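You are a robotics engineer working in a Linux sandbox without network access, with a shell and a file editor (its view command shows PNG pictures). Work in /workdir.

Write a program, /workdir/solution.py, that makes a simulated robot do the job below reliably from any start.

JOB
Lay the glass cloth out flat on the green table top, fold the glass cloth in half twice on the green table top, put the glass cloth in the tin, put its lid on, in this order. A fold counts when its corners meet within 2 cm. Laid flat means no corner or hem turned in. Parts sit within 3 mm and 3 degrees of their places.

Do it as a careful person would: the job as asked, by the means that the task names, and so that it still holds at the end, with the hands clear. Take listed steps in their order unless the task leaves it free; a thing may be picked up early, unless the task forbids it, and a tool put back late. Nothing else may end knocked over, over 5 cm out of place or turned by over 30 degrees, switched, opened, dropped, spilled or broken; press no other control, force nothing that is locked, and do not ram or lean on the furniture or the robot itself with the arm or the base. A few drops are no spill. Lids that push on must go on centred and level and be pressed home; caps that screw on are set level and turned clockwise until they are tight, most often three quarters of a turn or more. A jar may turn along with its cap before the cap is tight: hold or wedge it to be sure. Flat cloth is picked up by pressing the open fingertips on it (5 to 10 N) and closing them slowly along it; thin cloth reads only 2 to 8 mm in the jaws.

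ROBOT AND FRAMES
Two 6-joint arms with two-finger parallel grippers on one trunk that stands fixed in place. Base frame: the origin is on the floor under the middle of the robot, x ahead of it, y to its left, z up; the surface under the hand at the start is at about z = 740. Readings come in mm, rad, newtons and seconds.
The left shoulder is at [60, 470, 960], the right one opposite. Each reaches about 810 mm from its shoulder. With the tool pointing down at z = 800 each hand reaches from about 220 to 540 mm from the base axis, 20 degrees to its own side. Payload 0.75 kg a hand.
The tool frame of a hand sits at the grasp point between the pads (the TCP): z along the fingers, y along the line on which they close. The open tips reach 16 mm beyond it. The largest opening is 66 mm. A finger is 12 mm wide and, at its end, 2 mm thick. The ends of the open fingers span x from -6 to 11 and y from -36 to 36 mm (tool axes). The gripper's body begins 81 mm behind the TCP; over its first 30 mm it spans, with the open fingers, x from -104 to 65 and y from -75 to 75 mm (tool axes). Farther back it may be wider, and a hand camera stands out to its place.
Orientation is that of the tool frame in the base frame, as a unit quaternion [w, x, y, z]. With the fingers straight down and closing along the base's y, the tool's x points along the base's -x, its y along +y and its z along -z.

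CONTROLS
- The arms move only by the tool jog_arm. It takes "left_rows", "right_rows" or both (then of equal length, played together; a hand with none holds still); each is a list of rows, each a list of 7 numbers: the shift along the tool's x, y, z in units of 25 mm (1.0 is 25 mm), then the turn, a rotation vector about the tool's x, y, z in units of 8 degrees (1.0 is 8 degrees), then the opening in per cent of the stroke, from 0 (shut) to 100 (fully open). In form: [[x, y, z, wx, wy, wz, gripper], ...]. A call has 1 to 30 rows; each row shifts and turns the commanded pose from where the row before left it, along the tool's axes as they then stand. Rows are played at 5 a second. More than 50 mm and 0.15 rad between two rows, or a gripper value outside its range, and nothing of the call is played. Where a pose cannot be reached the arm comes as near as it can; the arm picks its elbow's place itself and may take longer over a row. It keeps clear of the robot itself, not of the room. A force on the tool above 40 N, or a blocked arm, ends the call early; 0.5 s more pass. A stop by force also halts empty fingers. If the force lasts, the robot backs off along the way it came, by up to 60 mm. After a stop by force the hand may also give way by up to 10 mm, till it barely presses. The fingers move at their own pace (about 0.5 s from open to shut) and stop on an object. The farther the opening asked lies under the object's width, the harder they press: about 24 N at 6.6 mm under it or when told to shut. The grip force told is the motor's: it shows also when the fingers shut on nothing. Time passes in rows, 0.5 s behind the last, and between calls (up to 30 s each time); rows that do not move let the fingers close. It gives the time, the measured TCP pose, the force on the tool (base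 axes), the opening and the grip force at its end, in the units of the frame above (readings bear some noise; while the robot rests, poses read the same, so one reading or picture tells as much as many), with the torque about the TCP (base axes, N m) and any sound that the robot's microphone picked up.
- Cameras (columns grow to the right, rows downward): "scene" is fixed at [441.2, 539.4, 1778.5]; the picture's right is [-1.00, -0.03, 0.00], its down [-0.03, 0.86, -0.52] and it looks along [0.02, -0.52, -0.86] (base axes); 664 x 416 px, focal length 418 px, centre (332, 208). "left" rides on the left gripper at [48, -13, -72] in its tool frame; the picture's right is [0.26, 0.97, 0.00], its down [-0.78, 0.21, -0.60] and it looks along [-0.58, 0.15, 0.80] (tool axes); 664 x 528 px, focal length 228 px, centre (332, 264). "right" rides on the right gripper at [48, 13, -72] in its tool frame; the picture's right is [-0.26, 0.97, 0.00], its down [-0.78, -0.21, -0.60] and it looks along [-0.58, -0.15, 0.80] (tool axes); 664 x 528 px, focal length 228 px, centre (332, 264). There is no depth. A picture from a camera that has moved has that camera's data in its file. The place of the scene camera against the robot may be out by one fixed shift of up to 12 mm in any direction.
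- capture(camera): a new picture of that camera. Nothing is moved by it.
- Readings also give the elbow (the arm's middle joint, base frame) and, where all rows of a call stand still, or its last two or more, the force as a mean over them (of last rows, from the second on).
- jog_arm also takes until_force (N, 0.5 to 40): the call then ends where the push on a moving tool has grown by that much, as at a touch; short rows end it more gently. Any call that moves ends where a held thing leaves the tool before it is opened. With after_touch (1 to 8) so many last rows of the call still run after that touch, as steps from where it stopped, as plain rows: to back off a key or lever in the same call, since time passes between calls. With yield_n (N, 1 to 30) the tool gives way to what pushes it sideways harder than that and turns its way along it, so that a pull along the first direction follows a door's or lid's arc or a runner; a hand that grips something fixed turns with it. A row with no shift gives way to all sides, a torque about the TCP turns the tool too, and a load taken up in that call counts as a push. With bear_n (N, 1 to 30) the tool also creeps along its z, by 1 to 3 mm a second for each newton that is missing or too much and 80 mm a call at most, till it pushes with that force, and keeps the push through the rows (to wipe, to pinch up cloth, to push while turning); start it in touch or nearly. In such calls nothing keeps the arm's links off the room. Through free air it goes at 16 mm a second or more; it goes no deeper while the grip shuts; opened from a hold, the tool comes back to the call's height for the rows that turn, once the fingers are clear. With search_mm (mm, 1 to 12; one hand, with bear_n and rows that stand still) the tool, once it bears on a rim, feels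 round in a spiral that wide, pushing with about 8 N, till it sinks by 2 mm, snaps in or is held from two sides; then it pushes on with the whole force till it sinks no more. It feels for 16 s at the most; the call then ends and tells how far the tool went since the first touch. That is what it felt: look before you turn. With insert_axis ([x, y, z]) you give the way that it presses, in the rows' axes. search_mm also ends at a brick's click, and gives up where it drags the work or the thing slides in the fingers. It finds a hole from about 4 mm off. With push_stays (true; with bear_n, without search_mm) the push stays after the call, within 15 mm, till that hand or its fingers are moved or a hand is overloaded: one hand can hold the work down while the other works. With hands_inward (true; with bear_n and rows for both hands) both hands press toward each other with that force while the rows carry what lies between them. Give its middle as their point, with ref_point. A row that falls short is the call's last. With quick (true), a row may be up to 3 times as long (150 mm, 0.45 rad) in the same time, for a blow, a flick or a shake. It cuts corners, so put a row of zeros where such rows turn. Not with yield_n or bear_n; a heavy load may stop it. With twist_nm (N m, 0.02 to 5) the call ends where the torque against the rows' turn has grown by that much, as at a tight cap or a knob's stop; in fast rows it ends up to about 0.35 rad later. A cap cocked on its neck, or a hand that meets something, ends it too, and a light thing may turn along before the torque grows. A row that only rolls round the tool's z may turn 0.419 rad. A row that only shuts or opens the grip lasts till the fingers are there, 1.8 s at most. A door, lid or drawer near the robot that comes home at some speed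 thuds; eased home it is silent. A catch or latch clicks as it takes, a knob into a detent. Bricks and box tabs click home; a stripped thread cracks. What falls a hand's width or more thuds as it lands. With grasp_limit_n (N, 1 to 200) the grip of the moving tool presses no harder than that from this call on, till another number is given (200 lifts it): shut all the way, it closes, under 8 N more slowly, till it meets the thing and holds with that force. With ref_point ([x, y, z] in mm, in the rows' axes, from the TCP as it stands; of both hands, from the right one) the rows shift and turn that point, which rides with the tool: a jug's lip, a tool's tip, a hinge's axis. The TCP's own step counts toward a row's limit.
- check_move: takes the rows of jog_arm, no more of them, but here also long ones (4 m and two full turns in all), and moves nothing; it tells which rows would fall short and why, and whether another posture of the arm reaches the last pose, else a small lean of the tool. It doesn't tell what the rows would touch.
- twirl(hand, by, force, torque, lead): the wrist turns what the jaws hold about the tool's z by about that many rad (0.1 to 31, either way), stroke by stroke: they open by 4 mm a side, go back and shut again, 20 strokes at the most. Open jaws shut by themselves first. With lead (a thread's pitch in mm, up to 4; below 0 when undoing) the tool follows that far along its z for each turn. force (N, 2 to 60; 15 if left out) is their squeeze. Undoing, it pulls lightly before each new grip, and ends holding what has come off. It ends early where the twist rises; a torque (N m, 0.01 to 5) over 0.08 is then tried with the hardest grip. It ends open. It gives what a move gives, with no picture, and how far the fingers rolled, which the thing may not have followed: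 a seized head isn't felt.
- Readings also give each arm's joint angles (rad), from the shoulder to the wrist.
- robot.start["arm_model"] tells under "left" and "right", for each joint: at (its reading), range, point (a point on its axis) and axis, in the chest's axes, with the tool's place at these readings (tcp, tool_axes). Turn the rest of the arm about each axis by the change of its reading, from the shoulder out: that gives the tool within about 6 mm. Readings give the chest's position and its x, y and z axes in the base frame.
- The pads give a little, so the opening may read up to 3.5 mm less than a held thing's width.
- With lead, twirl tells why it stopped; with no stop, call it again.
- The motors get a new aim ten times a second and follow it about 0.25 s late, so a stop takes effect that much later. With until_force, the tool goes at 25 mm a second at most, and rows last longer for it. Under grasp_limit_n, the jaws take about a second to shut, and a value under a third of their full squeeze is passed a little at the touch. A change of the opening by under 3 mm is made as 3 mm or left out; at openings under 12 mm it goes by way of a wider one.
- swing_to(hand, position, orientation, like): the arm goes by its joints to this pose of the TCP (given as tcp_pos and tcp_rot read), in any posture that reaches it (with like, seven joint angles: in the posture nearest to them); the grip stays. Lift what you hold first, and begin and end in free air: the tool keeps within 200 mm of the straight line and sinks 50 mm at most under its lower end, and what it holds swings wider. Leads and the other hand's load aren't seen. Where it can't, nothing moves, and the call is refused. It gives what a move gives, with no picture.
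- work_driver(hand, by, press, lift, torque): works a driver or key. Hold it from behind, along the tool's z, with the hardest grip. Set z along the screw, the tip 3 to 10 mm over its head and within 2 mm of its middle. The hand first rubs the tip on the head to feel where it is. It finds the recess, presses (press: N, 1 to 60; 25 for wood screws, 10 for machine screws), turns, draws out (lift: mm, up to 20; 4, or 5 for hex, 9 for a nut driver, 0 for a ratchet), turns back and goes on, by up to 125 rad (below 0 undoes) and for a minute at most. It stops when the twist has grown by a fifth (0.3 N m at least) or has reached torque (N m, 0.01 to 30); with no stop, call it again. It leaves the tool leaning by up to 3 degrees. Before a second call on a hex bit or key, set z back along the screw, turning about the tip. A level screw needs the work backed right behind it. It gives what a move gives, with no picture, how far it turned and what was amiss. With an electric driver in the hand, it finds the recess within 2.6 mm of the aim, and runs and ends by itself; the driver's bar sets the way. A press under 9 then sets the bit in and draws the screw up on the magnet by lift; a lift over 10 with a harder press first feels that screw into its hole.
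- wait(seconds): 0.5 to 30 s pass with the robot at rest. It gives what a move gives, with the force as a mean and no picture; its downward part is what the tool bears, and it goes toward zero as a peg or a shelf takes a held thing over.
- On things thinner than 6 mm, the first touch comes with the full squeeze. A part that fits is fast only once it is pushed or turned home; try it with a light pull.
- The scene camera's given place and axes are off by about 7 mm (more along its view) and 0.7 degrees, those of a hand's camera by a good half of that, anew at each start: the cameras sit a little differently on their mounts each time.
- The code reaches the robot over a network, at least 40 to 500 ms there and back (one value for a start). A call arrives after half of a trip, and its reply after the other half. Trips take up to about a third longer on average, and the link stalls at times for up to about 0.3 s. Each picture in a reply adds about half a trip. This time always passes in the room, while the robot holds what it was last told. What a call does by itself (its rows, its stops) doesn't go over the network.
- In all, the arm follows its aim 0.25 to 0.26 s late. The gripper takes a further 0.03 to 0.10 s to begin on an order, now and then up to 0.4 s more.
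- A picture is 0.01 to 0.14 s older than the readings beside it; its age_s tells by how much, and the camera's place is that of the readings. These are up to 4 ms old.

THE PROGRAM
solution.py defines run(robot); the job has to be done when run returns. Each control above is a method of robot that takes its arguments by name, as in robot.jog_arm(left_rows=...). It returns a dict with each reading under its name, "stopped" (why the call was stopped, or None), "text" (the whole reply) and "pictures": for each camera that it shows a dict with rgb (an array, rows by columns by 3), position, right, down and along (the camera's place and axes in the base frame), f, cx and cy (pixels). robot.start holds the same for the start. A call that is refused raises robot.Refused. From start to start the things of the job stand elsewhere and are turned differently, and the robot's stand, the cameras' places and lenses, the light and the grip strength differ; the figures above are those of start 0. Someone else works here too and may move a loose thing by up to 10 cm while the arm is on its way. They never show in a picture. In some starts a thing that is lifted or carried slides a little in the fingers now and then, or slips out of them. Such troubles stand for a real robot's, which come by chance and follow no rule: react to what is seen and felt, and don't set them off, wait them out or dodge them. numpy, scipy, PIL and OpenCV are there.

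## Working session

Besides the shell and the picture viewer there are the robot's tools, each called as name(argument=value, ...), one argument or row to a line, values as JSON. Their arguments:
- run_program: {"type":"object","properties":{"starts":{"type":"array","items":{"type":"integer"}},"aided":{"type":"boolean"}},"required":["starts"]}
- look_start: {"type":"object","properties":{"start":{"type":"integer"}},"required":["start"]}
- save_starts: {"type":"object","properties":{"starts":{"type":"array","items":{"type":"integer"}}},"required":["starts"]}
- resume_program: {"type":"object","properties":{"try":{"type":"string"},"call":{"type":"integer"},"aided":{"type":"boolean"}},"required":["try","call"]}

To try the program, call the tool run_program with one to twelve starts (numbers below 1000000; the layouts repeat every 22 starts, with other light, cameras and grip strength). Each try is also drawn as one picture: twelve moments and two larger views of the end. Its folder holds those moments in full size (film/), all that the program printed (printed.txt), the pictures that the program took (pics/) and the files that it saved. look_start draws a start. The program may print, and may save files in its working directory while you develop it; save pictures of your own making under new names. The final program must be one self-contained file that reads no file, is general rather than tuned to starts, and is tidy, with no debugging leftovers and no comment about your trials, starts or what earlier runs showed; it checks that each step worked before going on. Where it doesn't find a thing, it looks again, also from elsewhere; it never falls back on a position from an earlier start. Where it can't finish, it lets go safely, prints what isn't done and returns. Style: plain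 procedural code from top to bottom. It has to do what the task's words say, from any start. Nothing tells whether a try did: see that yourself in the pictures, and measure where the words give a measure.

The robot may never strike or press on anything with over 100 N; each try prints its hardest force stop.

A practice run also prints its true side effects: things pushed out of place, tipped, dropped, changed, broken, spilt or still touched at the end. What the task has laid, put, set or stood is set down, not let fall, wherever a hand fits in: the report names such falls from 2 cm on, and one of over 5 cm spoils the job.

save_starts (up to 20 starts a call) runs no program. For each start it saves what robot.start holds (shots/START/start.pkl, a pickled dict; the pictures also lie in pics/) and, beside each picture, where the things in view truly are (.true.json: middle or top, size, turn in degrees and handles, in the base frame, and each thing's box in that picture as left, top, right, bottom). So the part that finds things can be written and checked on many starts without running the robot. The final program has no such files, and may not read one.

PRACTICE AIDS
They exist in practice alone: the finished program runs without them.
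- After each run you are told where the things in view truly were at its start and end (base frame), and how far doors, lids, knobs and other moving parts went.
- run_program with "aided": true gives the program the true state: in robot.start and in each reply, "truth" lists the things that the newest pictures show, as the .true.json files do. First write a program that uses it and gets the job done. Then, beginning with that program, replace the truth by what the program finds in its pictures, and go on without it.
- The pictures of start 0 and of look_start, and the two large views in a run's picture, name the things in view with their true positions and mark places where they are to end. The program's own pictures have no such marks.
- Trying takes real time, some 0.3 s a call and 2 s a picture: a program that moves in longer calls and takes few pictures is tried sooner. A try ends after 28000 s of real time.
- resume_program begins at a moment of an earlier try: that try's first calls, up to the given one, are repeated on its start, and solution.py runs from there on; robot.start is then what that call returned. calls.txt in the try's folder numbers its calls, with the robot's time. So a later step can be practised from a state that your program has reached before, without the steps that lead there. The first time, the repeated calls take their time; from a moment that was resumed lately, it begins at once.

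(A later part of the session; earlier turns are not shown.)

```bash
cd /workdir; ls; ls dev dev/parts; wc -l dev/parts/* solution.py; cat dev/x11.py; cat dev/dbg.py
```

```text
cnt
dev
pics
runs
shots
solution.py
start0
view
dev:
build.sh
c1.py
c2.py
c3.py
c4.py
c5.py
c6.py
cp.py
dbg.py
dl.py
e1.py
e2.py
e3.py
e4.py
ed.py
fake.py
lg.sh
lib0.py
m.py
mv.py
off.py
parts
parts_v1
parts_v2
parts_v3
pin.py
pp.py
rel.py
sol.py
summ.py
sv.py
t1.py
t2.py
t3.py
t4.py
v1.py
x1.py
x10.py
x11.py
x2.py
x3.py
x4.py
x5.py
x6.py
x7.py
x8.py
x9.py

dev/parts:
p1.py
p2.py
p3.py
p4.py
p5.py
p6.py
p7.py
p9.py
   401 dev/parts/p1.py
   236 dev/parts/p2.py
    75 dev/parts/p3.py
   147 dev/parts/p4.py
   422 dev/parts/p5.py
    96 dev/parts/p6.py
    71 dev/parts/p7.py
    18 dev/parts/p9.py
  1551 solution.py
  3017 total

FLAT_TRIES=8
def round_hook(attempt,faults): return faults
def pairs(tag):
    c=true_cloth(tag,True); d=lambda i,j: round(float(np.linalg.norm(c[i]-c[j])))
    print(tag,c.astype(int).tolist(),'03',d(0,3),'12',d(1,2),'01',d(0,1),'23',d(2,3),'02',d(0,2),'13',d(1,3))
def run(robot):
    resume(robot,'/workdir/runs/013_start9/state_flat.pkl')
    view=table_view([snap(c) for c in HANDS+('scene',)],np.array([425.,-80]),330,1.5)
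    nl,nr,fr,fl=rectangle(view,0)
    fold(nl,nr,1,330.,-85.); pairs('fold1')
    view=survey(np.array([420.,-85])); draw('fold1',view); dump_state('fold1')
    twist(view['centre'],90,np.array([445.,-85])); pairs('twist')
    view=survey(np.array([440.,-85])); draw('twist',view); dump_state('twist')
    nl,nr,fr,fl=rectangle(view,0)
    fold(nl,nr,2,280.,-85.); pairs('fold2')
    view=survey(np.array([370.,-85])); draw('fold2',view); dump_state('fold2')

# ---- debugging only
import pickle as _pk, time as _tm, os as _os
_D={'caps':[],'t0':_tm.time(),'truth':{},'log':None}
def _fmt(x):
    if isinstance(x,np.ndarray): return '['+' '.join(_fmt(v) for v in x)+']'
    if isinstance(x,(float,np.floating)): return '%.1f'%x if abs(x)>=3 else '%.2f'%x
    if isinstance(x,(list,tuple)): return '('+' '.join(_fmt(v) for v in x)+')'
    if isinstance(x,dict): return ' '.join('%s=%s'%(k,_fmt(v)) for k,v in x.items())
    return str(x)
def note(*a):
    if _D['log'] is None: _D['log']=open(_os.environ.get('DLOG','log.txt'),'a')
    _D['log'].write('%5.1f '%state.get('readings',{}).get('time',0)+' '.join(_fmt(x) for x in a)+'\n'); _D['log'].flush()
def posture(R):
    h,r,t=Rotation.from_matrix(R@np.diag([-1.,1,-1])).as_euler('ZXY',degrees=True); return 'hd %.0f tl %.0f ro %.0f'%(h,-t,r)
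def trace(hands):
    r=state['readings']; _D['calls']=_D.get('calls',0)+1
    for h in hands:
        p,R=pose_of(h); a=aim_of(h)[0]
        note('  .',h[0],p,'lag',p-a,posture(R),'F',np.array(r[h+'_force']),'g',r[h+'_grip_width'],'w%.0f'%(_tm.time()-_D['t0']))
def record(camera,reply):
    for t in reply.get('truth') or []:
        if 'centre' in t: _D['truth'][t['name']]=t
    _D['caps'].append(dict(cam=camera,truth=reply.get('truth'),read={k:v for k,v in state['readings'].items() if k not in('pictures','text','truth','arm_model')},pic={k:v for k,v in reply['pictures'][camera].items() if k!='rgb'},
       cal=dict(offsets={k:v.copy() for k,v in state['offsets'].items()},mount=dict(state['mount']),tin=state.get('tin'),top=state.get('top'))))
    _pk.dump(_D['caps'],open('caps.pkl','wb'))
def true_cloth(tag,fresh=False):
    if fresh: record('scene',state['robot'].capture(camera='scene'))
    c=_D['truth'].get('glass cloth')
    if c: note('TRUE',tag,'open',c['lies_open'],'top',c['top_z'],np.array(c['own_corners']).astype(int).tolist())
    return c and np.array(c['own_corners'])
def true_thing(name):
    t=_D['truth'].get(name)
    if t: note('TRUE',name,t['centre'],t['yaw'],'tilt',t['tilt'])
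def draw(tag,view,marks=(),lines=()):
    im=view['rgb'].copy(); im[~view['known']]//=2
    def px(p): return tuple(int(round(v)) for v in ((np.array(p[:2])-view['origin'])/view['cell']))
    if view.get('outline') is not None:
        for p in view['outline']: 
            u=px(p)
            if 0<=u[1]<im.shape[0] and 0<=u[0]<im.shape[1]: im[u[1],u[0]]=(255,255,0)
    for m in marks: cv2.circle(im,px(m),3,(255,0,255),1)
    for a,b in lines: cv2.line(im,px(a),px(b),(0,0,255),1)
    c=_D['truth'].get('glass cloth')
    im=cv2.resize(im,(330,330),interpolation=cv2.INTER_AREA if im.shape[0]>330 else cv2.INTER_LINEAR); k=330/view['rgb'].shape[0]
    im=np.ascontiguousarray(im.transpose(1,0,2)[::-1,::-1])
    if c:
        for i,p in enumerate(c['own_corners']):
            u=px(p); u=(int(330-u[1]*k),int(330-u[0]*k)); cv2.drawMarker(im,u,(0,0,0),cv2.MARKER_CROSS,7); cv2.putText(im,str(i),(u[0]+3,u[1]-3),0,.4,(0,0,0))
    _D['n']=_D.get('n',0)+1
    cv2.imwrite('%s%03d_%s.png'%(_os.environ.get('DPRE','d'),_D['n'],tag),im[...,::-1])
def dump_state(tag):
    d={k:v for k,v in state.items() if k not in('robot','sightings','readings','pressed')}
    d['sightings']=[dict(s,views=[({k:v for k,v in sh.items() if k not in('rgb','smooth','green','blue','white')},e) for sh,e in s['views']]) for s in state['sightings']]
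    _pk.dump(d,open('state_%s.pkl'%tag,'wb')); note('STATE',tag)
def start_no():
    return int(_os.getcwd().split('start')[-1].split('_')[0])
def resume(robot,path):
    state.clear(); state.update(_pk.load(open(path,'rb'))); state.update(robot=robot,readings=robot.start,adrift=set(HANDS),pressed={})
    if not state.get('sightings'): state['sightings']=[]; globals()['calibrate']=lambda:None
    state['aim']={h:read_pose(h) for h in HANDS}
    state['opening']={h:(0. if grip_width(h)<14 else min(100.,grip_width(h)/.65)) for h in HANDS}
def variant(name):
    for k in range(999):
        try: _os.makedirs('/workdir/cnt/%s_%d'%(name,k)); note('VARIANT',k); return k
        except FileExistsError: pass
def closeup(tag,hand,place,half=70):
    draw(tag,table_view([snap(hand)],np.array(place[:2],float),half,0.5))
```

```bash
cd /workdir; cat dev/parts/p1*; cat dev/parts/p2*
```

```text
"""Lay the glass cloth flat, fold it twice, put it in the tin and put the lid on.

Lengths are in mm and angles in degrees; places are in the base frame. The pose
of a hand is the point between its fingertips together with the tool's axes.
"""
import cv2
import numpy as np
from scipy.ndimage import gaussian_filter1d, map_coordinates
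from scipy.optimize import least_squares
from scipy.spatial.transform import Rotation

HANDS = ("left", "right")
SIDE = {"left": 1.0, "right": -1.0}
OTHER = {"left": "right", "right": "left"}
UP = np.array([0.0, 0.0, 1.0])

# The arms and their grippers.
UPPER_ARM, FOREARM, WRIST_TO_TCP = 305.9, 300.0, 200.0
STROKE = 66.0
TIP = np.array([4.0, 0.0, 16.0])
GRIPPER_HULL = np.array([[x, s * y, z] for s in (1, -1) for x, y, z in (
    (56, 27, -64), (68, 27, -80), (20, 75, -81), (-20, 75, -81),
    (-104, 25, -81), (-132, 25, -105), (18, 45, -40), (-18, 45, -40))], float)
FINGER_HULL = np.array([[4, y, z] for y in (-16, 16) for z in (16, -24)], float)
GRIPPER_BALLS = np.array([
    (0, 0, -5, 20), (0, 22, -50, 20), (0, -22, -50, 20), (58, 0, -76, 32), (-50, 0, -118, 20),
    (-102, 0, -116, 33), (0, 0, -130, 38), (0, 0, -165, 40), (0, 0, -200, 45),
    *((0, y, -95, 22) for y in (-60, -30, 0, 30, 60))], float)
BALL_RADII = np.r_[GRIPPER_BALLS[:, 3], np.full(5, 48.0)]
STAND_FRONT, STAND_TOP = 184.0, 865.0

# The things of the job.
TABLE = 740.0
CLOTH = 346.0
TIN_HALF, TIN_RIM = 112.7, 790.0
LID_HALF, LID_PLATE, KNOB_TOP, KNOB_WIDTH = 114.0, 751.0, 774.0, 24.0

state = {}


class Unfinished(Exception):
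    """A step of the job cannot be done."""


# ---------------------------------------------------------------- geometry

def unit(v):
    return np.asarray(v, float) / (np.linalg.norm(v, axis=-1, keepdims=True) + 1e-9)


def dot(a, b):
    return (a * b).sum(axis=-1)


def distance(a, b):
    return np.linalg.norm(np.subtract(a, b), axis=-1)


def at(xy, z):
    return np.array([xy[0], xy[1], z], float)


def direction(angle):
    return np.array([np.cos(np.radians(angle)), np.sin(np.radians(angle))])


def bearing(v):
    return np.degrees(np.arctan2(v[1], v[0]))


def wrapped(angle, period=360.0):
    return (angle + period / 2) % period - period / 2


def about_z(angle):
    return Rotation.from_euler("z", angle, degrees=True).as_matrix()


def tool_axes(heading, tilt=0.0, roll=0.0):
    """Fingers down, leaning by tilt toward heading and closing across it; roll leans them sideways."""
    angles = np.stack(np.broadcast_arrays(heading, roll, np.negative(tilt)), axis=-1)
    return Rotation.from_euler("ZXY", angles, degrees=True).as_matrix() @ np.diag([-1.0, 1.0, -1.0])


def heading_of(axes):
    return bearing(axes[:, 1]) - 90


def angle_between(axes, other):
    return np.degrees(np.arccos(np.clip(((axes * other).sum(axis=(-1, -2)) - 1) / 2, -1, 1)))


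# ---------------------------------------------------------------- arm model

def azimuth(hand, place):
    return bearing(np.asarray(place)[:2] - state["shoulder"][hand][:2])


def joint_lines(hand, tcp, axes):
    """Axis and a point on it for each of the six joints, from the shoulder out."""
    shoulder, fingers = state["shoulder"][hand], axes[..., 2]
    wrist = tcp - WRIST_TO_TCP * fingers
    arm = wrist - shoulder
    out, span = unit(arm * [1, 1, 0]), np.linalg.norm(arm, axis=-1)
    cosine = (span ** 2 + UPPER_ARM ** 2 - FOREARM ** 2) / (2 * span * UPPER_ARM)
    rise = (np.arctan2(arm[..., 2], dot(arm, out)) + np.arccos(np.minimum(cosine, 1.0)))[..., None]
    elbow = shoulder + UPPER_ARM * (np.cos(rise) * out + np.sin(rise) * UP)
    forearm, across = unit(wrist - elbow), np.cross(UP, out)
    return [(UP, shoulder), (across, shoulder), (across, elbow), (forearm, wrist),
            (unit(np.cross(forearm, fingers)), wrist), (fingers, wrist)]


def wrist_roll(hand, tip, axes):
    bend = joint_lines(hand, tip - axes @ TIP, axes)[4][0]
    return np.degrees(np.arctan2(dot(bend, axes[..., 0]), dot(bend, axes[..., 1])))


def within_reach(hand, tip, axes, margin=0.0):
    lines = joint_lines(hand, tip - axes @ TIP, axes)
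    (_, shoulder), (across, _), (_, elbow), (forearm, wrist), (bend, _), (fingers, _) = lines
    return ((distance(wrist, shoulder) < 586 - margin) & (elbow[..., 2] > shoulder[2] + 60)
            & (dot(forearm, fingers) > -0.5) & (dot(forearm, fingers) < 0.975)
            & (dot(bend, across) > 0.25) & (np.abs(wrist_roll(hand, tip, axes)) < 150))


def misalignment(lines, offsets):
    """Rigid motion of the tool that results from offsets of the joint readings."""
    turn, shift = np.eye(3), np.zeros(3)
    for (axis, point), offset in list(zip(lines, offsets))[::-1]:
        step = cv2.Rodrigues(np.radians(offset) * axis)[0]
        turn, shift = step @ turn, step @ (shift - point) + point
    return turn, shift


def read_pose(hand):
    w, x, y, z = state["readings"][hand + "_tcp_rot"]
    return (np.array(state["readings"][hand + "_tcp_pos"], float),
            Rotation.from_quat([x, y, z, w]).as_matrix())


def corrected(hand, tcp, axes):
    turn, shift = misalignment(joint_lines(hand, tcp, axes), state["offsets"][hand])
    return turn @ (tcp + axes @ TIP) + shift, turn @ axes


def pose_of(hand):
    """Where the fingertips truly are."""
    return corrected(hand, *read_pose(hand))


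def aim_of(hand):
    """Where the fingertips were last sent."""
    return corrected(hand, *state["aim"][hand])


def as_read(hand, tip, axes):
    """The readings at which the fingertips truly have this pose."""
    tcp, read = tip - axes @ TIP, axes
    for _ in range(4):
        turn, shift = misalignment(joint_lines(hand, tcp, read), state["offsets"][hand])
        tcp, read = turn.T @ (tip - axes @ TIP - shift), turn.T @ axes
    return tcp, read


def turn_between(hand, start, end):
    """The turn from one pose to another (in tool axes) that does not pass the wrist's stop."""
    turn = Rotation.from_matrix(start[1].T @ end[1]).as_rotvec()
    (base, roll), (last_base, last_roll) = (
        (azimuth(hand, tip), wrapped(heading_of(axes) - azimuth(hand, tip)))
        for tip, axes in (start[:2], end[:2]))
    if abs(wrapped(last_base - base) + last_roll - roll) > 180:
        turn -= 2 * np.pi * unit(turn)
    return turn


def on_gripper(tip, axes, points):
    """Where points given in the tool's frame are."""
    return tip + (points - TIP) @ np.swapaxes(axes, -1, -2)


def clear_of_things(tip, axes):
    """Whether the gripper stays off the table, the stand and the tin's walls."""
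    body, fingers = on_gripper(tip, axes, GRIPPER_HULL), on_gripper(tip, axes, FINGER_HULL)
    blocked = (body[..., 2] < TABLE + 20) | (body[..., 0] < STAND_FRONT) & (body[..., 2] < STAND_TOP)
    blocked = blocked.any(axis=-1)
    for points, inside in ((body, 0), (fingers, TIN_HALF - 12)) if "tin" in state else ():
        off_centre = square_distance(points[..., :2], state["tin"])
        blocked |= ((off_centre > inside) & (off_centre < TIN_HALF + 12)
                    & (points[..., 2] < TIN_RIM + 10)).any(axis=-1)
    return ~blocked


def square_distance(points, place):
    """Half the side of the square about place (x, y, yaw) on which each point lies."""
    return np.abs((points - place[:2]) @ about_z(place[2])[:2, :2]).max(axis=-1)


def least_tilt(hand, tip, heading, low=0, high=45, margin=0.0):
    """The most upright tilt with which the hand gets there, or None."""
    for tilt in range(low, high + 1, 3):
        axes = tool_axes(heading, tilt)
        if within_reach(hand, tip, axes, margin):
            return tilt if clear_of_things(tip, axes) else None
    return None


def arm_balls(hand, tip, axes):
    """The centres of balls with BALL_RADII that cover the gripper and the forearm."""
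    (_, elbow), (_, wrist) = joint_lines(hand, tip - axes @ TIP, axes)[2:4]
    return np.concatenate([on_gripper(tip, axes, GRIPPER_BALLS[:, :3]),
                           np.linspace(wrist, elbow, 6, axis=-2)[..., 1:, :]], axis=-2)


def gap_between(one, other):
    """The free space between two arms given as balls; one may be a stack of them."""
    return (distance(one[..., None, :], other) - BALL_RADII[:, None] - BALL_RADII).min(axis=(-1, -2))


def postures(hand, tip, candidates, costs, margin=0.0):
    """Those of the candidate axes with which a hand can be at tip and their costs, cheapest first."""
    usable = within_reach(hand, tip, candidates, margin) & clear_of_things(tip, candidates)
    order = np.flatnonzero(usable & np.isfinite(costs))
    order = order[np.argsort(costs[order])][:500]
    return candidates[order], costs[order]


def keep_apart(tips, ways):
    """The cheapest postures in which the hands don't touch, as (axes by hand, cost), or None."""
    if not all(len(costs) for _, costs in ways.values()):
        return None
    if len(ways) == 1:
        (hand, (candidates, costs)), = ways.items()
        return {hand: candidates[0]}, costs[0]
    (left, left_costs), (right, right_costs) = ways["left"], ways["right"]
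    left_balls = arm_balls("left", tips["left"], left)
    best, least = None, np.inf
    for axes, cost, balls in zip(right, right_costs, arm_balls("right", tips["right"], right)):
        count = np.searchsorted(left_costs, least - cost)
        if count == 0:
            break
        gaps = gap_between(left_balls[:count], balls)
        totals = np.where(gaps > 20, cost + left_costs[:count] + 1.5 * np.maximum(40 - gaps, 0), np.inf)
        if totals.min() < least:
            best, least = {"left": left[np.argmin(totals)], "right": axes}, totals.min()
    return best and (best, least)


# ---------------------------------------------------------------- moving

def grip_width(hand):
    return state["readings"][hand + "_grip_width"]


def follow(paths, speed=240.0, rest=0, **options):
    """Take hands through their waypoints (tip, axes, opening); None keeps a value.

    The hands' paths have equally many waypoints and are played together.
    Returns False if the motion was stopped early.
    """
    rows = {hand: [] for hand in paths}
    for waypoints in zip(*paths.values()):
        legs, count = {}, 1
        for hand, (tip, axes, opening) in zip(paths, waypoints):
            last_tip, last_axes = aim_of(hand)
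            goal = as_read(hand, last_tip if tip is None else np.asarray(tip, float),
                           last_axes if axes is None else axes)
            start = state["aim"][hand]
            shift = goal[0] - start[0]
            turn = turn_between(hand, start, goal)
            count = max(count, int(np.linalg.norm(shift) / (speed / 5)) + 1,
                        int(np.degrees(np.linalg.norm(turn)) / 8.4) + 1)
            legs[hand] = (start[1], shift, turn)
            state["aim"][hand] = goal
            if opening is not None:
                state["opening"][hand] = min(100.0, 100.0 * opening / STROKE)
        for hand, (axes, shift, turn) in legs.items():
            for _ in range(count):
                row = [*(axes.T @ shift / count / 25), *(np.degrees(turn) / count / 8)]
                rows[hand].append([float(v) for v in row + [state["opening"][hand]]])
                axes = axes @ cv2.Rodrigues(turn / count)[0]
    for hand in rows:
        rows[hand] += [[0.0] * 6 + [float(state["opening"][hand])]] * rest
    arrived = True
    for first in range(0, len(next(iter(rows.values()))), 30):
        batch = {hand + "_rows": rows[hand][first:first + 30] for hand in rows}
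        reply = state["readings"] = state["robot"].jog_arm(**batch, **options)
        arrived = not reply["stopped"] and "out of reach" not in reply["text"]
        if not arrived:
            break
    if not arrived or any(distance(read_pose(hand)[0], state["aim"][hand][0]) > 45 for hand in paths):
        note("LOST", reply["stopped"], [(h, read_pose(h)[0], state["aim"][h][0]) for h in paths], [l for l in reply["text"].split("\n") if not l.startswith(("left_", "right_", "chest", "time", "truth"))][:3])  #D
        lose_aim(paths)
        arrived = False
    trace(paths)  #D
    return arrived


def lose_aim(hands):
    """After a motion that ended early, all that is known of the hands' aims is where they are."""
    for hand in hands:
        state["aim"][hand] = read_pose(hand)
        state["adrift"].add(hand)


def regain_aim(hand):
    """Send a hand in free air to its aim outright, so that later steps start from a known pose."""
    tcp, axes = state["aim"][hand]
    try:
        state["readings"] = state["robot"].swing_to(
            hand=hand, position=tcp.tolist(), like=list(state["readings"][hand + "_joint angles"]),
            orientation=np.roll(Rotation.from_matrix(axes).as_quat(), 1).tolist())
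        state["adrift"].discard(hand)
    except state["robot"].Refused as refusal:
        note("REFUSED", refusal)  #D
        pass


def move(goals, speed=240.0, rest=0, **options):
    return follow({hand: [goal] for hand, goal in goals.items()}, speed, rest, **options)


def set_grip(hands, opening):
    """Open or shut the fingers; if a stop halts them on the way, they are told again."""
    return any(move({hand: (None, None, opening) for hand in hands}, rest=2) for _ in range(3))


def home_in(goals, tolerance=1.5, tries=3):
    """Bring resting fingertips onto their goals, which friction and weight hold them off.

    A goal without a height leaves the height as it is.
    """
    for _ in range(tries):
        steps = {}
        for hand, goal in goals.items():
            miss = np.zeros(3)
            miss[:len(goal)] = goal - pose_of(hand)[0][:len(goal)]
            if np.linalg.norm(miss) > tolerance:
                steps[hand] = (aim_of(hand)[0] + miss, None, None)
        if not steps or not move(steps, speed=100):
            break


def parking(hand):
    """A pose back over the stand, out of the scene camera's view of the table."""
    return np.array([150.0, SIDE[hand] * 200, 930.0]), tool_axes(-SIDE[hand] * 70), STROKE


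def drawn_in(hand, tip, axes):
    """The tip, or if the arm can't stretch so far, a point that much nearer the shoulder."""
    inward = at(unit(state["shoulder"][hand][:2] - tip[:2]), 0)
    return next((tip + step * inward for step in range(0, 90, 10)
                 if within_reach(hand, tip + step * inward, axes)), tip)


def route(hand, start, goal, height):
    """Waypoints from one pose to another by way of that height."""
    far = distance(goal[0][:2], start[0][:2]) > 60
    rise, over = (drawn_in(hand, at(tip, max(tip[2], height)), axes) if far else tip
                  for tip, axes in (start[:2], goal[:2]))
    return [(rise, start[1], None), (over, *goal[1:]), goal]


def crowding(stages, height):
    """How badly the arms get in each other's way if they go to these goals in turn."""
    poses, total = {hand: aim_of(hand) for hand in HANDS}, 0.0
    for goals in stages:
        paths = {hand: route(hand, poses[hand], goals[hand], height) for hand in goals}
        for leg in range(3):
            ends = dict(poses, **{hand: paths[hand][leg][:2] for hand in goals})
            for share in np.linspace(0.125, 1, 8):
                balls = []
                for hand in HANDS:
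                    (tip, axes), end = poses[hand], ends[hand][0]
                    turn = cv2.Rodrigues(share * turn_between(hand, poses[hand], ends[hand]))[0]
                    balls.append(arm_balls(hand, tip + share * (end - tip), axes @ turn))
                total += max(14 - gap_between(*balls), 0)
            poses = ends
    return total


def travel(goals, height=880.0):
    """Go to poses (tip, axes, opening), one hand after the other if they would meet."""
    choices = [[goals]]
    for hand in goals:
        other = OTHER[hand]
        in_turn = [{hand: goals[hand]}] + ([{other: goals[other]}] if other in goals else [])
        choices += [in_turn, [{other: parking(other)}] + in_turn]
    if crowding(choices[0], height) > 0:
        choices.sort(key=lambda stages: crowding(stages, height) + 3 * len(stages))
        note("crowded", [(len(s), crowding(s, height)) for s in choices])  #D
    for stage in choices[0]:
        if not any(follow({hand: route(hand, aim_of(hand), goal, height + extra)
                           for hand, goal in stage.items()}) for extra in (0, 30)):
            return False
        for hand in state["adrift"] & set(stage):
            regain_aim(hand)
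    return True


def park(hands):
    return travel({hand: parking(hand) for hand in hands}, height=920.0)

# ---------------------------------------------------------------- pictures

def colour_classes(shot):
    """Sort the pixels into green table, blue tinware and white or red cloth."""
    smooth = cv2.GaussianBlur(shot["rgb"].astype(np.float32), (0, 0), 0.7)
    log = np.log(smooth + 6)
    green = log[..., 1] - (log[..., 0] + log[..., 2]) / 2
    blue = log[..., 2] - log[..., 0]
    table = (green > 0.14) & (smooth[..., 1] > 70)
    if shot["camera"] not in state["table colour"] or table.mean() > 0.2:
        state["table colour"][shot["camera"]] = [
            np.median(channel[table]) for channel in (green, blue, smooth[..., 1])]
    green0, blue0, light = state["table colour"][shot["camera"]]
    shot["smooth"], shot["light"] = smooth, light
    shot["green"] = (green > green0 - 0.11) & (smooth[..., 1] > 0.2 * light)
    shot["blue"] = ~shot["green"] & (blue > blue0 + 0.14) & (smooth[..., 2] > 0.12 * light)
    shot["white"] = ~shot["green"] & (blue < blue0 + 0.06) & (smooth.max(axis=2) > 0.55 * light)


def prepare(camera, picture):
    shot = {"camera": camera, "rgb": picture["rgb"], "f": picture["f"],
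            "centre": np.array([picture["cx"], picture["cy"]], float),
            "position": np.array(picture["position"], float),
            "axes": np.array([picture[k] for k in ("right", "down", "along")], float).T}
    colour_classes(shot)
    if camera in HANDS:
        shot["tcp"], shot["tool"] = read_pose(camera)
        shot["lines"] = joint_lines(camera, shot["tcp"], shot["tool"])
        if grip_width(camera) > 60:
            measure_mount(shot)
    return shot


def snap(camera):
    reply = state["robot"].capture(camera=camera)
    record(camera, reply)  #D
    return prepare(camera, reply["pictures"][camera])


def camera_pose(shot):
    """The calibrated place and axes of the camera that took the picture."""
    camera = shot["camera"]
    offsets = state["offsets"][camera]
    if camera == "scene":
        turn = cv2.Rodrigues(np.radians(offsets[3:]))[0]
        return shot["position"] + offsets[:3], turn @ shot["axes"]
    turn, shift = misalignment(shot["lines"], offsets)
    position = shot["position"] + shot["tool"] @ state["mount"][camera]
    return turn @ position + shift, turn @ shot["axes"]


def project(shot, points, camera=None):
    position, axes = camera or camera_pose(shot)
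    seen = (points - position) @ axes
    return seen[..., :2] / np.maximum(seen[..., 2:], 1.0) * shot["f"] + shot["centre"]


def on_plane(shot, pixels, z):
    """Where the rays through these pixels meet the level plane at height z."""
    position, axes = camera_pose(shot)
    flat = (np.atleast_2d(pixels) - shot["centre"]) / shot["f"]
    rays = np.c_[flat, np.ones(len(flat))] @ axes.T
    return position[:2] + rays[:, :2] * (z - position[2]) / np.minimum(rays[:, 2:], -0.05)


def measure_mount(shot):
    """Learn how the camera sits on its hand from the open fingertips in the picture."""
    hand = shot["camera"]
    half = grip_width(hand) / 2 + 0.5
    tips = shot["tcp"] + np.array([[8.6, half, 16.7], [8.6, -half, 16.7]]) @ shot["tool"].T

    def seen_with(mount):
        return project(shot, tips, (shot["position"] + shot["tool"] @ mount, shot["axes"]))

    nominal, found = seen_with(np.zeros(3)), []
    for pixel, opposite in zip(nominal, nominal[::-1]):
        left, top = (pixel - 32).astype(int)
        window = shot["smooth"][top:top + 65, left:left + 65].max(axis=2)
        dark, bright = np.percentile(window, [6, 65])
        if dark > 0.6 * bright:
            return
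        rows, cols = np.nonzero(largest_blob(window < (dark + bright) / 2))
        end = np.argmax(0.6 * np.sign(opposite[0] - pixel[0]) * cols - rows)
        if min(cols[end], rows[end], 64 - cols[end]) < 3:
            return
        found.append([left + cols[end] + 0.5, top + rows[end] + 0.5])
    fit = least_squares(lambda mount: (seen_with(mount) - found).ravel(), np.zeros(3))
    if np.abs(fit.fun).max() < 2 and np.linalg.norm(fit.x) < 14:
        state["mounts seen"][hand].append(fit.x)
        state["mount"][hand] = np.median(state["mounts seen"][hand], axis=0)


def largest_blob(mask):
    count, labels, stats, _ = cv2.connectedComponentsWithStats(mask.astype(np.uint8))
    return labels == 1 + np.argmax(stats[1:, 4]) if count > 1 else mask


def outlines(mask):
    found, _ = cv2.findContours(mask.astype(np.uint8), cv2.RETR_EXTERNAL, cv2.CHAIN_APPROX_NONE)
    return sorted((c[:, 0] for c in found), key=cv2.contourArea, reverse=True)


def viewpoint(hand, target, standoff, heading=None, low=0):
    """A pose from which the hand's camera sees the target clear of the fingers."""
    headings = [azimuth(hand, target)] if heading is None else [heading, azimuth(hand, target)]
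    for heading in headings:
        for tilt in range(low, 66, 3):
            axes = tool_axes(heading, tilt)
            lens = target - standoff * axes @ unit([-0.085, 0.0, 1.0])
            tip = lens + axes @ (TIP - [48.0, 0.0, -72.0])
            if within_reach(hand, tip, axes):
                return tip, axes, STROKE
    raise Unfinished("a place is too far off to look at")


# ---------------------------------------------------------------- tin and lid

def solid(kind, place, lift=0.0):
    """Corners of the tin or of the lid's plate, standing at place (x, y, yaw)."""
    if kind == "tin":
        quarter, levels = [(TIN_HALF - 4.5, TIN_HALF), (TIN_HALF, TIN_HALF - 4.5)], (TABLE, TIN_RIM)
    else:
        quarter, levels = [(LID_HALF, LID_HALF)], (LID_PLATE - 2, LID_PLATE + 0.5)
    corners = np.array([[sx * x, sy * y, z + lift] for x, y in quarter
                        for sx in (1, -1) for sy in (1, -1) for z in levels])
    return corners @ about_z(place[2]).T + at(place, 0)


def hull_distance(corners, pixels):
    """Signed distance of each pixel from the convex outline of the corners."""
    hull = corners[cv2.convexHull(corners.astype(np.float32), returnPoints=False)[:, 0]]
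    sides = np.roll(hull, -1, axis=0) - hull
    normals = np.c_[sides[:, 1], -sides[:, 0]] / np.linalg.norm(sides, axis=1)[:, None]
    return (pixels @ normals.T - (normals * hull).sum(axis=1)).max(axis=1)


def blue_edge(shot, outline):
    """The parts of a blue blob's outline that border on the table, to a fraction of a pixel."""
    along = np.roll(outline, -4, axis=0) - np.roll(outline, 4, axis=0)
    normals = np.c_[-along[:, 1], along[:, 0]] / (np.linalg.norm(along, axis=1)[:, None] + 1e-9)
    probes = outline[:, None] + np.arange(-3, 4.1, 0.5)[:, None] * normals[:, None]
    rows, cols = probes[..., 1], probes[..., 0]
    blueness = shot["smooth"][..., 2] - shot["smooth"][..., 1]
    profile = map_coordinates(blueness, [rows, cols], order=1, mode="nearest")
    inner, outer = profile[:, :2].mean(axis=1), profile[:, -2:].mean(axis=1)
    on_table = map_coordinates(shot["green"].astype(np.uint8), [rows[:, -1], cols[:, -1]], order=0)
    share = np.clip((profile - outer[:, None]) / (inner - outer + 1e-6)[:, None], 0, 1)
    edge = outline + (share.sum(axis=1) * 0.5 - 3.25)[:, None] * normals + 0.5
    return edge[(on_table > 0) & (inner - outer > 15)]


def shows_knob(shot, place):
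    """Whether there is something dark where the knob of a lid at this place would be."""
    def brightness(radius, heights):
        probes = np.array([at(place[:2] + radius * direction(angle), z)
                           for angle in range(0, 360, 30) for z in heights])
        return map_coordinates(shot["smooth"][..., 2], project(shot, probes).T[::-1] - 0.5, order=1)

    note("knob", shot["camera"], place, np.percentile(brightness(6, (756, 764, 772)), 30) / np.median(brightness(45, [751])))  #D
    return np.percentile(brightness(6, (756, 764, 772)), 30) < 0.8 * np.median(brightness(45, [751]))


def find(shot, kind, near=None):
    """Fit the tin or the lid to the picture. Returns (place, edge pixels) or None."""
    top = TIN_RIM if kind == "tin" else LID_PLATE
    blobs = [c for c in outlines(shot["blue"]) if cv2.contourArea(c) > 150]
    edges = np.vstack([np.zeros((0, 2))] + [blue_edge(shot, c) for c in blobs])
    best = None
    for blob in blobs[:4]:
        spread = on_plane(shot, blob, top).astype(np.float32)
        middle, size, yaw = cv2.minAreaRect(spread)
        starts = [np.array([*middle, yaw])] if 120 < max(size) < 400 else []
        if near is not None and np.median(square_distance(spread, near)) < 170:
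            starts.append(np.array(near, float))
        for place in starts:
            for reach in (190, 165):
                edge = edges[square_distance(on_plane(shot, edges, top), place) < reach]
                if len(edge) < 60:
                    break
                edge = edge[::len(edge) // 150 + 1]
                fit = least_squares(lambda p: hull_distance(project(shot, solid(kind, p)), edge),
                                    place, loss="soft_l1", f_scale=0.5)
                place = fit.x
            else:
                scale = np.linalg.norm(camera_pose(shot)[0] - at(place, top)) / shot["f"]
                misfit = np.percentile(np.abs(fit.fun), 70) * scale
                local = (on_plane(shot, edge, top) - place[:2]) @ about_z(place[2])[:2, :2]
                sure = 0.1 < np.mean(np.abs(local[:, 0]) > np.abs(local[:, 1])) < 0.9
                if near is None:
                    likely = shows_knob(shot, place) == (kind == "lid")
                else:
                    likely = np.linalg.norm(place[:2] - near[:2]) < 150
                if sure and likely and misfit < 18 and (best is None or misfit < best[0]):
                    best = (misfit, place, edge[np.abs(fit.fun) * scale < 3 * misfit + 3])
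    note("find", shot["camera"], kind, best and best[:2], best and len(best[2]))  #D
    return best and best[1:]


def calibrate():
    """Fit the scene camera's pose and the joints' offsets to all sightings of tin and lid.

    A sighting is a thing at rest with its edges in pictures from several cameras.
    """
    sightings, cameras = state["sightings"], ("scene",) + HANDS
    spread = np.array([7, 7, 8, 0.45, 0.45, 0.45] + [1.5, 0.6, 0.6, 3.5, 2.5, 4.0] * 2)
    working = {}
    for hand in HANDS:
        tcp = at(state["shoulder"][hand][:2] + 500 * direction(-SIDE[hand] * 40), TABLE + 20)
        working[hand] = tcp, joint_lines(hand, tcp, tool_axes(0))

    def misfits(values):
        state["offsets"].update(zip(cameras, values[:18].reshape(3, 6)))
        terms = [0.3 * values[:18] / spread]
        for hand, (tcp, lines) in working.items():
            turn, shift = misalignment(lines, state["offsets"][hand])
            terms.append(0.3 * (turn @ tcp + shift - tcp) / 4.0)
        for sighting, place in zip(sightings, values[18:].reshape(-1, 3)):
            sighting["place"] = place
            for shot, edge in sighting["views"]:
                error = hull_distance(project(shot, solid(sighting["kind"], place)), edge)
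                terms.append(error / (1 + error ** 2) ** 0.25 * np.sqrt(25 / len(edge)))
        return np.concatenate(terms)

    first = np.concatenate([state["offsets"][c] for c in cameras] + [s["place"] for s in sightings])
    fit = least_squares(misfits, first, max_nfev=25)
    misfits(fit.x)
    note("calibrated", state["offsets"], state["mount"], [s["place"] for s in sightings], fit.cost)  #D


def find_table(shot):
    """The green top's extent: least and greatest x and y."""
    green = cv2.morphologyEx(shot["green"].astype(np.uint8), cv2.MORPH_OPEN, np.ones((5, 5)))
    rim = on_plane(shot, outlines(green)[0] + 0.5, TABLE)
    return np.percentile(rim, [3, 97], axis=0)
```

resume_program(
  try="013_start9",
  call=150,
  aided=true,
)

```text
start 9: the program crashed; ended at 262 s after 30 calls; force stops 0; side effects: gc cloth is still touched; picture: runs/026_start9/film.png
truly, at the start (base frame, mm): glass cloth middle [476.0, -150.0, 759.0], its own corners [[386.0, -132.0, 741.0], [399.0, -252.0, 741.0], [546.0, -132.0, 741.0], [444.0, -41.0, 741.0]], 24% lying open; green table top top [570.0, -135.0, 740.0], turned 90.0 degrees; tin top [410.0, -480.0, 744.0], turned -90.0 degrees; tin lid middle [408.0, 161.0, 757.0], turned -57.0 degrees; tin middle [410.0, -480.0, 765.0], turned -90.0 degrees
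truly, at the end (base frame, mm): glass cloth middle [459.0, -82.0, 755.0], its own corners [[387.0, 84.0, 801.0], [395.0, -240.0, 821.0], [378.0, -258.0, 744.0], [384.0, 94.0, 743.0]], 47% lying open; green table top top [570.0, -135.0, 740.0], turned 90.0 degrees; tin top [410.0, -480.0, 744.0], turned -90.0 degrees; tin lid middle [445.0, 239.0, 757.0], turned -80.0 degrees; tin middle [410.0, -480.0, 765.0], turned -90.0 degrees; tube sleeve middle [411.0, 429.0, 775.0], turned -90.0 degrees; blue sample tube middle [459.0, 429.0, 785.0], turned -90.0 degrees; yellow sample tube middle [507.0, 429.0, 785.0], turned -90.0 degrees; tube sleeve middle [411.0, 475.0, 775.0], turned -90.0 degrees; red sample tube middle [459.0, 475.0, 785.0], turned -90.0 degrees; centrifuge tube rack middle [435.0, 475.0, 755.0], turned -90.0 degrees; red sample tube middle [507.0, 475.0, 785.0], turned -90.0 degrees
Traceback (most recent call last):
  File "solution.py", line 1545, in run
    fold(nl,nr,1,330.,-85.); pairs('fold1')
    ~~~~^^^^^^^^^^^^^^^^^^^
  File "solution.py", line 1356, in fold
    lay_double(span + 4, near, y, held_by)
    ~~~~~~~~~~^^^^^^^^^^^^^^^^^^^^^^^^^^^^
  File "solution.py", line 1329, in lay_double
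    ends = {hand: pose_of(hand)[0][0] - free[hand] + held_by[hand] for hand in HANDS}
                  ~~~~~~~~~~~~~~~~~~~~~~~~~~~~~~~~~^~~~~~~~~~~~~~~
TypeError: unsupported operand type(s) for +: 'float' and 'NoneType'
```

```bash
cd /workdir; cat dev/parts/p3*; cat dev/parts/p4*; cat dev/parts/p9.py
```

```text
# ---------------------------------------------------------------- seeing the cloth

def table_view(shots, centre, half, cell, z=TABLE + 2):
    """A plan of the table about centre, each cell from the picture that sees it best.

    It holds the cloth's outline in steps of 1 mm, counter-clockwise, and for each
    point of it whether bare table is seen beside it.
    """
    steps = np.arange(-half, half + cell / 2, cell)
    grid = np.dstack(np.meshgrid(centre[0] + steps, centre[1] + steps, [z]))
    best, share = np.zeros((2,) + grid.shape[:2])
    picture = np.zeros(grid.shape, np.uint8)  #D
    for shot in shots:
        pixels = (project(shot, grid) - 0.5).astype(np.float32)
        tinware = cv2.morphologyEx(shot["blue"].astype(np.uint8), cv2.MORPH_OPEN, np.ones((7, 7)))
        masks = shot["white"], shot["green"] | (tinware > 0)
        known = cv2.morphologyEx((masks[0] | masks[1]).astype(np.uint8), cv2.MORPH_OPEN, np.ones((3, 3)))
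        white, green = (cv2.remap((mask * known).astype(np.float32), pixels, None, cv2.INTER_LINEAR)
                        for mask in masks)
        ray = camera_pose(shot)[0] - grid
        merit = (white + green > 0.8) * ray[..., 2] ** 2 / np.linalg.norm(ray, axis=2) ** 3
        picture[(merit > best) | (best == 0)] = cv2.remap(shot["rgb"], pixels, None, cv2.INTER_LINEAR)[(merit > best) | (best == 0)]  #D
        share = np.where(merit > best, white / (white + green + 1e-6), share)
        best = np.maximum(best, merit)
    on_top = np.all((grid[..., :2] > state["top"][0] + 4) & (grid[..., :2] < state["top"][1] + 3), axis=2)
    view = {"origin": grid[0, 0, :2], "cell": cell, "known": (best > 0) & on_top, "outline": None}
    view["rgb"] = picture  #D
    cloth = (view["known"] & (share > 0.5)).astype(np.uint8)
    bare = (view["known"] & (share <= 0.5)).astype(np.uint8)
    size = 2 * int(1 + 4 / cell) + 1
    cloth = cv2.morphologyEx(cloth, cv2.MORPH_CLOSE, np.ones((size, size))) & (1 - bare)
    blobs = outlines(cloth)
    if not blobs or cv2.contourArea(blobs[0]) * cell ** 2 < 400:
        return view
    ring = blobs[0][::-1]
    seen = cv2.dilate(bare, np.ones((size + 4, size + 4)))[ring[:, 1], ring[:, 0]]
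    ring = gaussian_filter1d(view["origin"] + cell * ring, 0.8, axis=0, mode="wrap")
    arc = np.r_[0, np.cumsum(np.linalg.norm(np.diff(ring, axis=0), axis=1))]
    even = np.arange(0.0, arc[-1])
    view["outline"] = np.c_[np.interp(even, arc, ring[:, 0]), np.interp(even, arc, ring[:, 1])]
    view["seen"] = np.interp(even, arc, seen) > 0.5
    moments = cv2.moments(view["outline"].astype(np.float32))
    view["area"] = moments["m00"]
    view["centre"] = np.array([moments["m10"], moments["m01"]]) / moments["m00"]
    return view


def opening_angles(outline, span):
    """The inner angle at each point of an outline, between the points span mm either side."""
    ahead = np.roll(outline, -span, axis=0) - outline
    behind = np.roll(outline, span, axis=0) - outline
    angles = (bearing(behind.T) - bearing(ahead.T)) % 360
    return angles, bearing(ahead.T) + angles / 2


def corners_of(view, widest=150):
    """The pointed places of the cloth's outline."""
    outline = view["outline"]
    if outline is None:
        return []
    fine, _ = opening_angles(outline, 14)
    middle, inward = opening_angles(outline, 30)
    coarse, _ = opening_angles(outline, 60)
    pointed = (fine + middle) / 2
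    corners = []
    for index in np.argsort(pointed):
        if pointed[index] > widest:
            break
        around = np.arange(index - 22, index + 23) % len(outline)
        if pointed[index] <= pointed[around].min() and view["seen"][around[10:-10]].mean() > 0.8:
            corners.append({"place": outline[index], "inward": inward[index], "index": index,
                            "angles": np.array([fine[index], middle[index], coarse[index]])})
    return corners


# ---------------------------------------------------------------- the lid

def locate(kind):
    """The rough place of the tin or lid: from the scene camera, else from the hands."""
    found = find(snap("scene"), kind)
    if not found:
        park(HANDS)
        found = find(snap("scene"), kind)
    for hand in HANDS:
        for y in (350, 150, -50):
            if not found:
                park([OTHER[hand]])
                travel({hand: viewpoint(hand, np.array([450.0, SIDE[hand] * y, TABLE]), 480)})
                found = find(snap(hand), kind)
    if not found:
        raise Unfinished("the %s is nowhere to be seen" % kind)
    return found[0]


def sight(kind, place, cameras):
    """Measure a thing with several cameras at once and calibrate them against it.

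    Returns its place, or None if the first camera does not see it.
    """
    views = []
    for camera in cameras:
        shot = snap(camera)
        found = find(shot, kind, place)
        if found:
            views.append((shot, found[1]))
            place = found[0] if camera == cameras[0] else place
        elif camera == cameras[0]:
            return None
    state["sightings"].append({"kind": kind, "place": place, "views": views})
    calibrate()
    true_thing("tin" if kind == "tin" else "tin lid")  #D
    return state["sightings"][-1]["place"]


def measure_lid(hand, place):
    """Look at the lid from above with one hand and from the side with the other."""
    for _ in range(3):
        target = at(place, LID_PLATE)
        travel({hand: viewpoint(hand, target, 400),
                OTHER[hand]: viewpoint(OTHER[hand], target, 560, low=39)})
        seen = sight("lid", place, (hand, OTHER[hand], "scene"))
        if seen is not None:
            return seen
        place = locate("lid")
    raise Unfinished("the lid cannot be measured")


def measure_tin(place):
    for _ in range(3):
        travel({"right": viewpoint("right", at(place, TIN_RIM), 380)})
        seen = sight("tin", place, ("right",))
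        if seen is not None and np.linalg.norm(seen[:2] - place[:2]) < 45:
            state["tin"] = seen
            return
        place = locate("tin") if seen is None else seen
    raise Unfinished("the tin cannot be measured")


def holds_knob(hand):
    return abs(grip_width(hand) - KNOB_WIDTH) < 4.5


def take_knob(hand, place):
    """Grip the lid by its knob. Returns where the lid lay."""
    for _ in range(5):
        heading = azimuth(hand, place)
        tilt = least_tilt(hand, at(place, KNOB_TOP), heading, margin=12)
        if tilt is None:
            raise Unfinished("the lid is out of reach")
        axes = tool_axes(heading, tilt)
        travel({hand: (at(place, KNOB_TOP + 75), axes, STROKE)})
        found = find(snap(hand), "lid", place)
        true_thing("tin lid")  #D
        if not found or np.linalg.norm(found[0][:2] - place[:2]) > 25:
            place = found[0] if found else locate("lid")
            continue
        place = found[0]
        tip = at(place, KNOB_TOP - 9) + 8 * axes[:, 2]
        move({hand: (tip + 8 * UP, axes, STROKE)}, speed=150)
        home_in({hand: tip}, tolerance=2.0)
        set_grip([hand], 0)
        if holds_knob(hand):
            return place
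        set_grip([hand], STROKE)
        move({hand: (tip + 90 * UP, axes, STROKE)})
    raise Unfinished("the lid's knob cannot be gripped")


def lid_carried_to(hand, place, goals):
    """The hand's pose that puts the gripped lid on the first goal (x, y, yaw) within reach."""
    tip, axes = pose_of(hand)
    axes = aim_of(hand)[1]
    for goal in goals:
        turns = wrapped(goal[2] - place[2], 90) + np.array([0, -90, 90])
        wanted = azimuth(hand, goal) - bearing(-axes[:, 0])
        for turn in sorted(turns, key=lambda t: abs(wrapped(t - wanted))):
            end = at(goal, 0) + about_z(turn) @ (tip - at(place, 0)), about_z(turn) @ axes
            if within_reach(hand, *end) and within_reach(hand, end[0] + 30 * UP, end[1]):
                return end
    raise Unfinished("there is no place for the lid within reach")


def shift_lid(hand, place, goals):
    """Move the lid over the table to one of the goals, low enough not to fall."""
    for _ in range(4):
        place = take_knob(hand, place)
        tip, axes = lid_carried_to(hand, place, goals)
        follow({hand: [(aim_of(hand)[0] + 28 * UP, None, None), (tip + 24 * UP, axes, None)]}, speed=150)
        carried = holds_knob(hand)
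        if carried:
            move({hand: (tip - 7 * UP, axes, None)}, speed=60)
        set_grip([hand], STROKE)
        move({hand: (tip + 95 * UP, axes, STROKE)})
        found = find(snap(hand), "lid", at(tip, goals[0][2]))
        true_thing("tin lid")  #D
        place = found[0] if found else locate("lid")
        if np.linalg.norm(place[:2] - tip[:2]) < 25 and abs(wrapped(place[2] - goals[0][2], 90)) < 12:
            return place
    raise Unfinished("the lid cannot be moved")


def beside_tin():
    """The y at which the free part of the table begins."""
    return solid("tin", state["tin"])[:, 1].max()


def make_room():
    """Find the things, choose where the cloth is to lie and put the lid aside."""
    park(HANDS)
    lid, tin = locate("lid"), locate("tin")
    lid = measure_lid("left", lid)
    measure_tin(tin)
    state["top"] = find_table(snap("scene"))
    side = state["top"][1, 1] - LID_HALF - 6
    nearest = beside_tin() + CLOTH / 2 + 28
    state["middle"] = max(nearest, min(0.0, side - LID_HALF - CLOTH / 2 - 42))
    note("top", state["top"], "middle", state["middle"])  #D
    y = min(side, state["middle"] + CLOTH / 2 + LID_HALF + 130)
    if solid("lid", lid)[:, 1].min() < max(state["middle"], 50) + CLOTH / 2 + 60:
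        lid = shift_lid("left", lid, [np.array([x, y, 0.0]) for x in (590, 570, 550, 530, 490)])
    state["lid"] = lid

# ---------------------------------------------------------------- the job

def begin(robot):
    start = robot.start
    state.clear()
    state.update({"robot": robot, "readings": start, "sightings": [], "table colour": {}, "adrift": set(),
                  "pressed": {},
                  "offsets": {camera: np.zeros(6) for camera in ("scene",) + HANDS},
                  "mount": {hand: np.zeros(3) for hand in HANDS},
                  "mounts seen": {hand: [] for hand in HANDS}})
    state["shoulder"] = {hand: np.add(start["chest position"], start["arm_model"][hand]["point"][1])
                         for hand in HANDS}
    state["aim"] = {hand: read_pose(hand) for hand in HANDS}
    state["opening"] = {hand: 100.0 for hand in HANDS}
    for hand in HANDS:
        prepare(hand, start["pictures"][hand])
```

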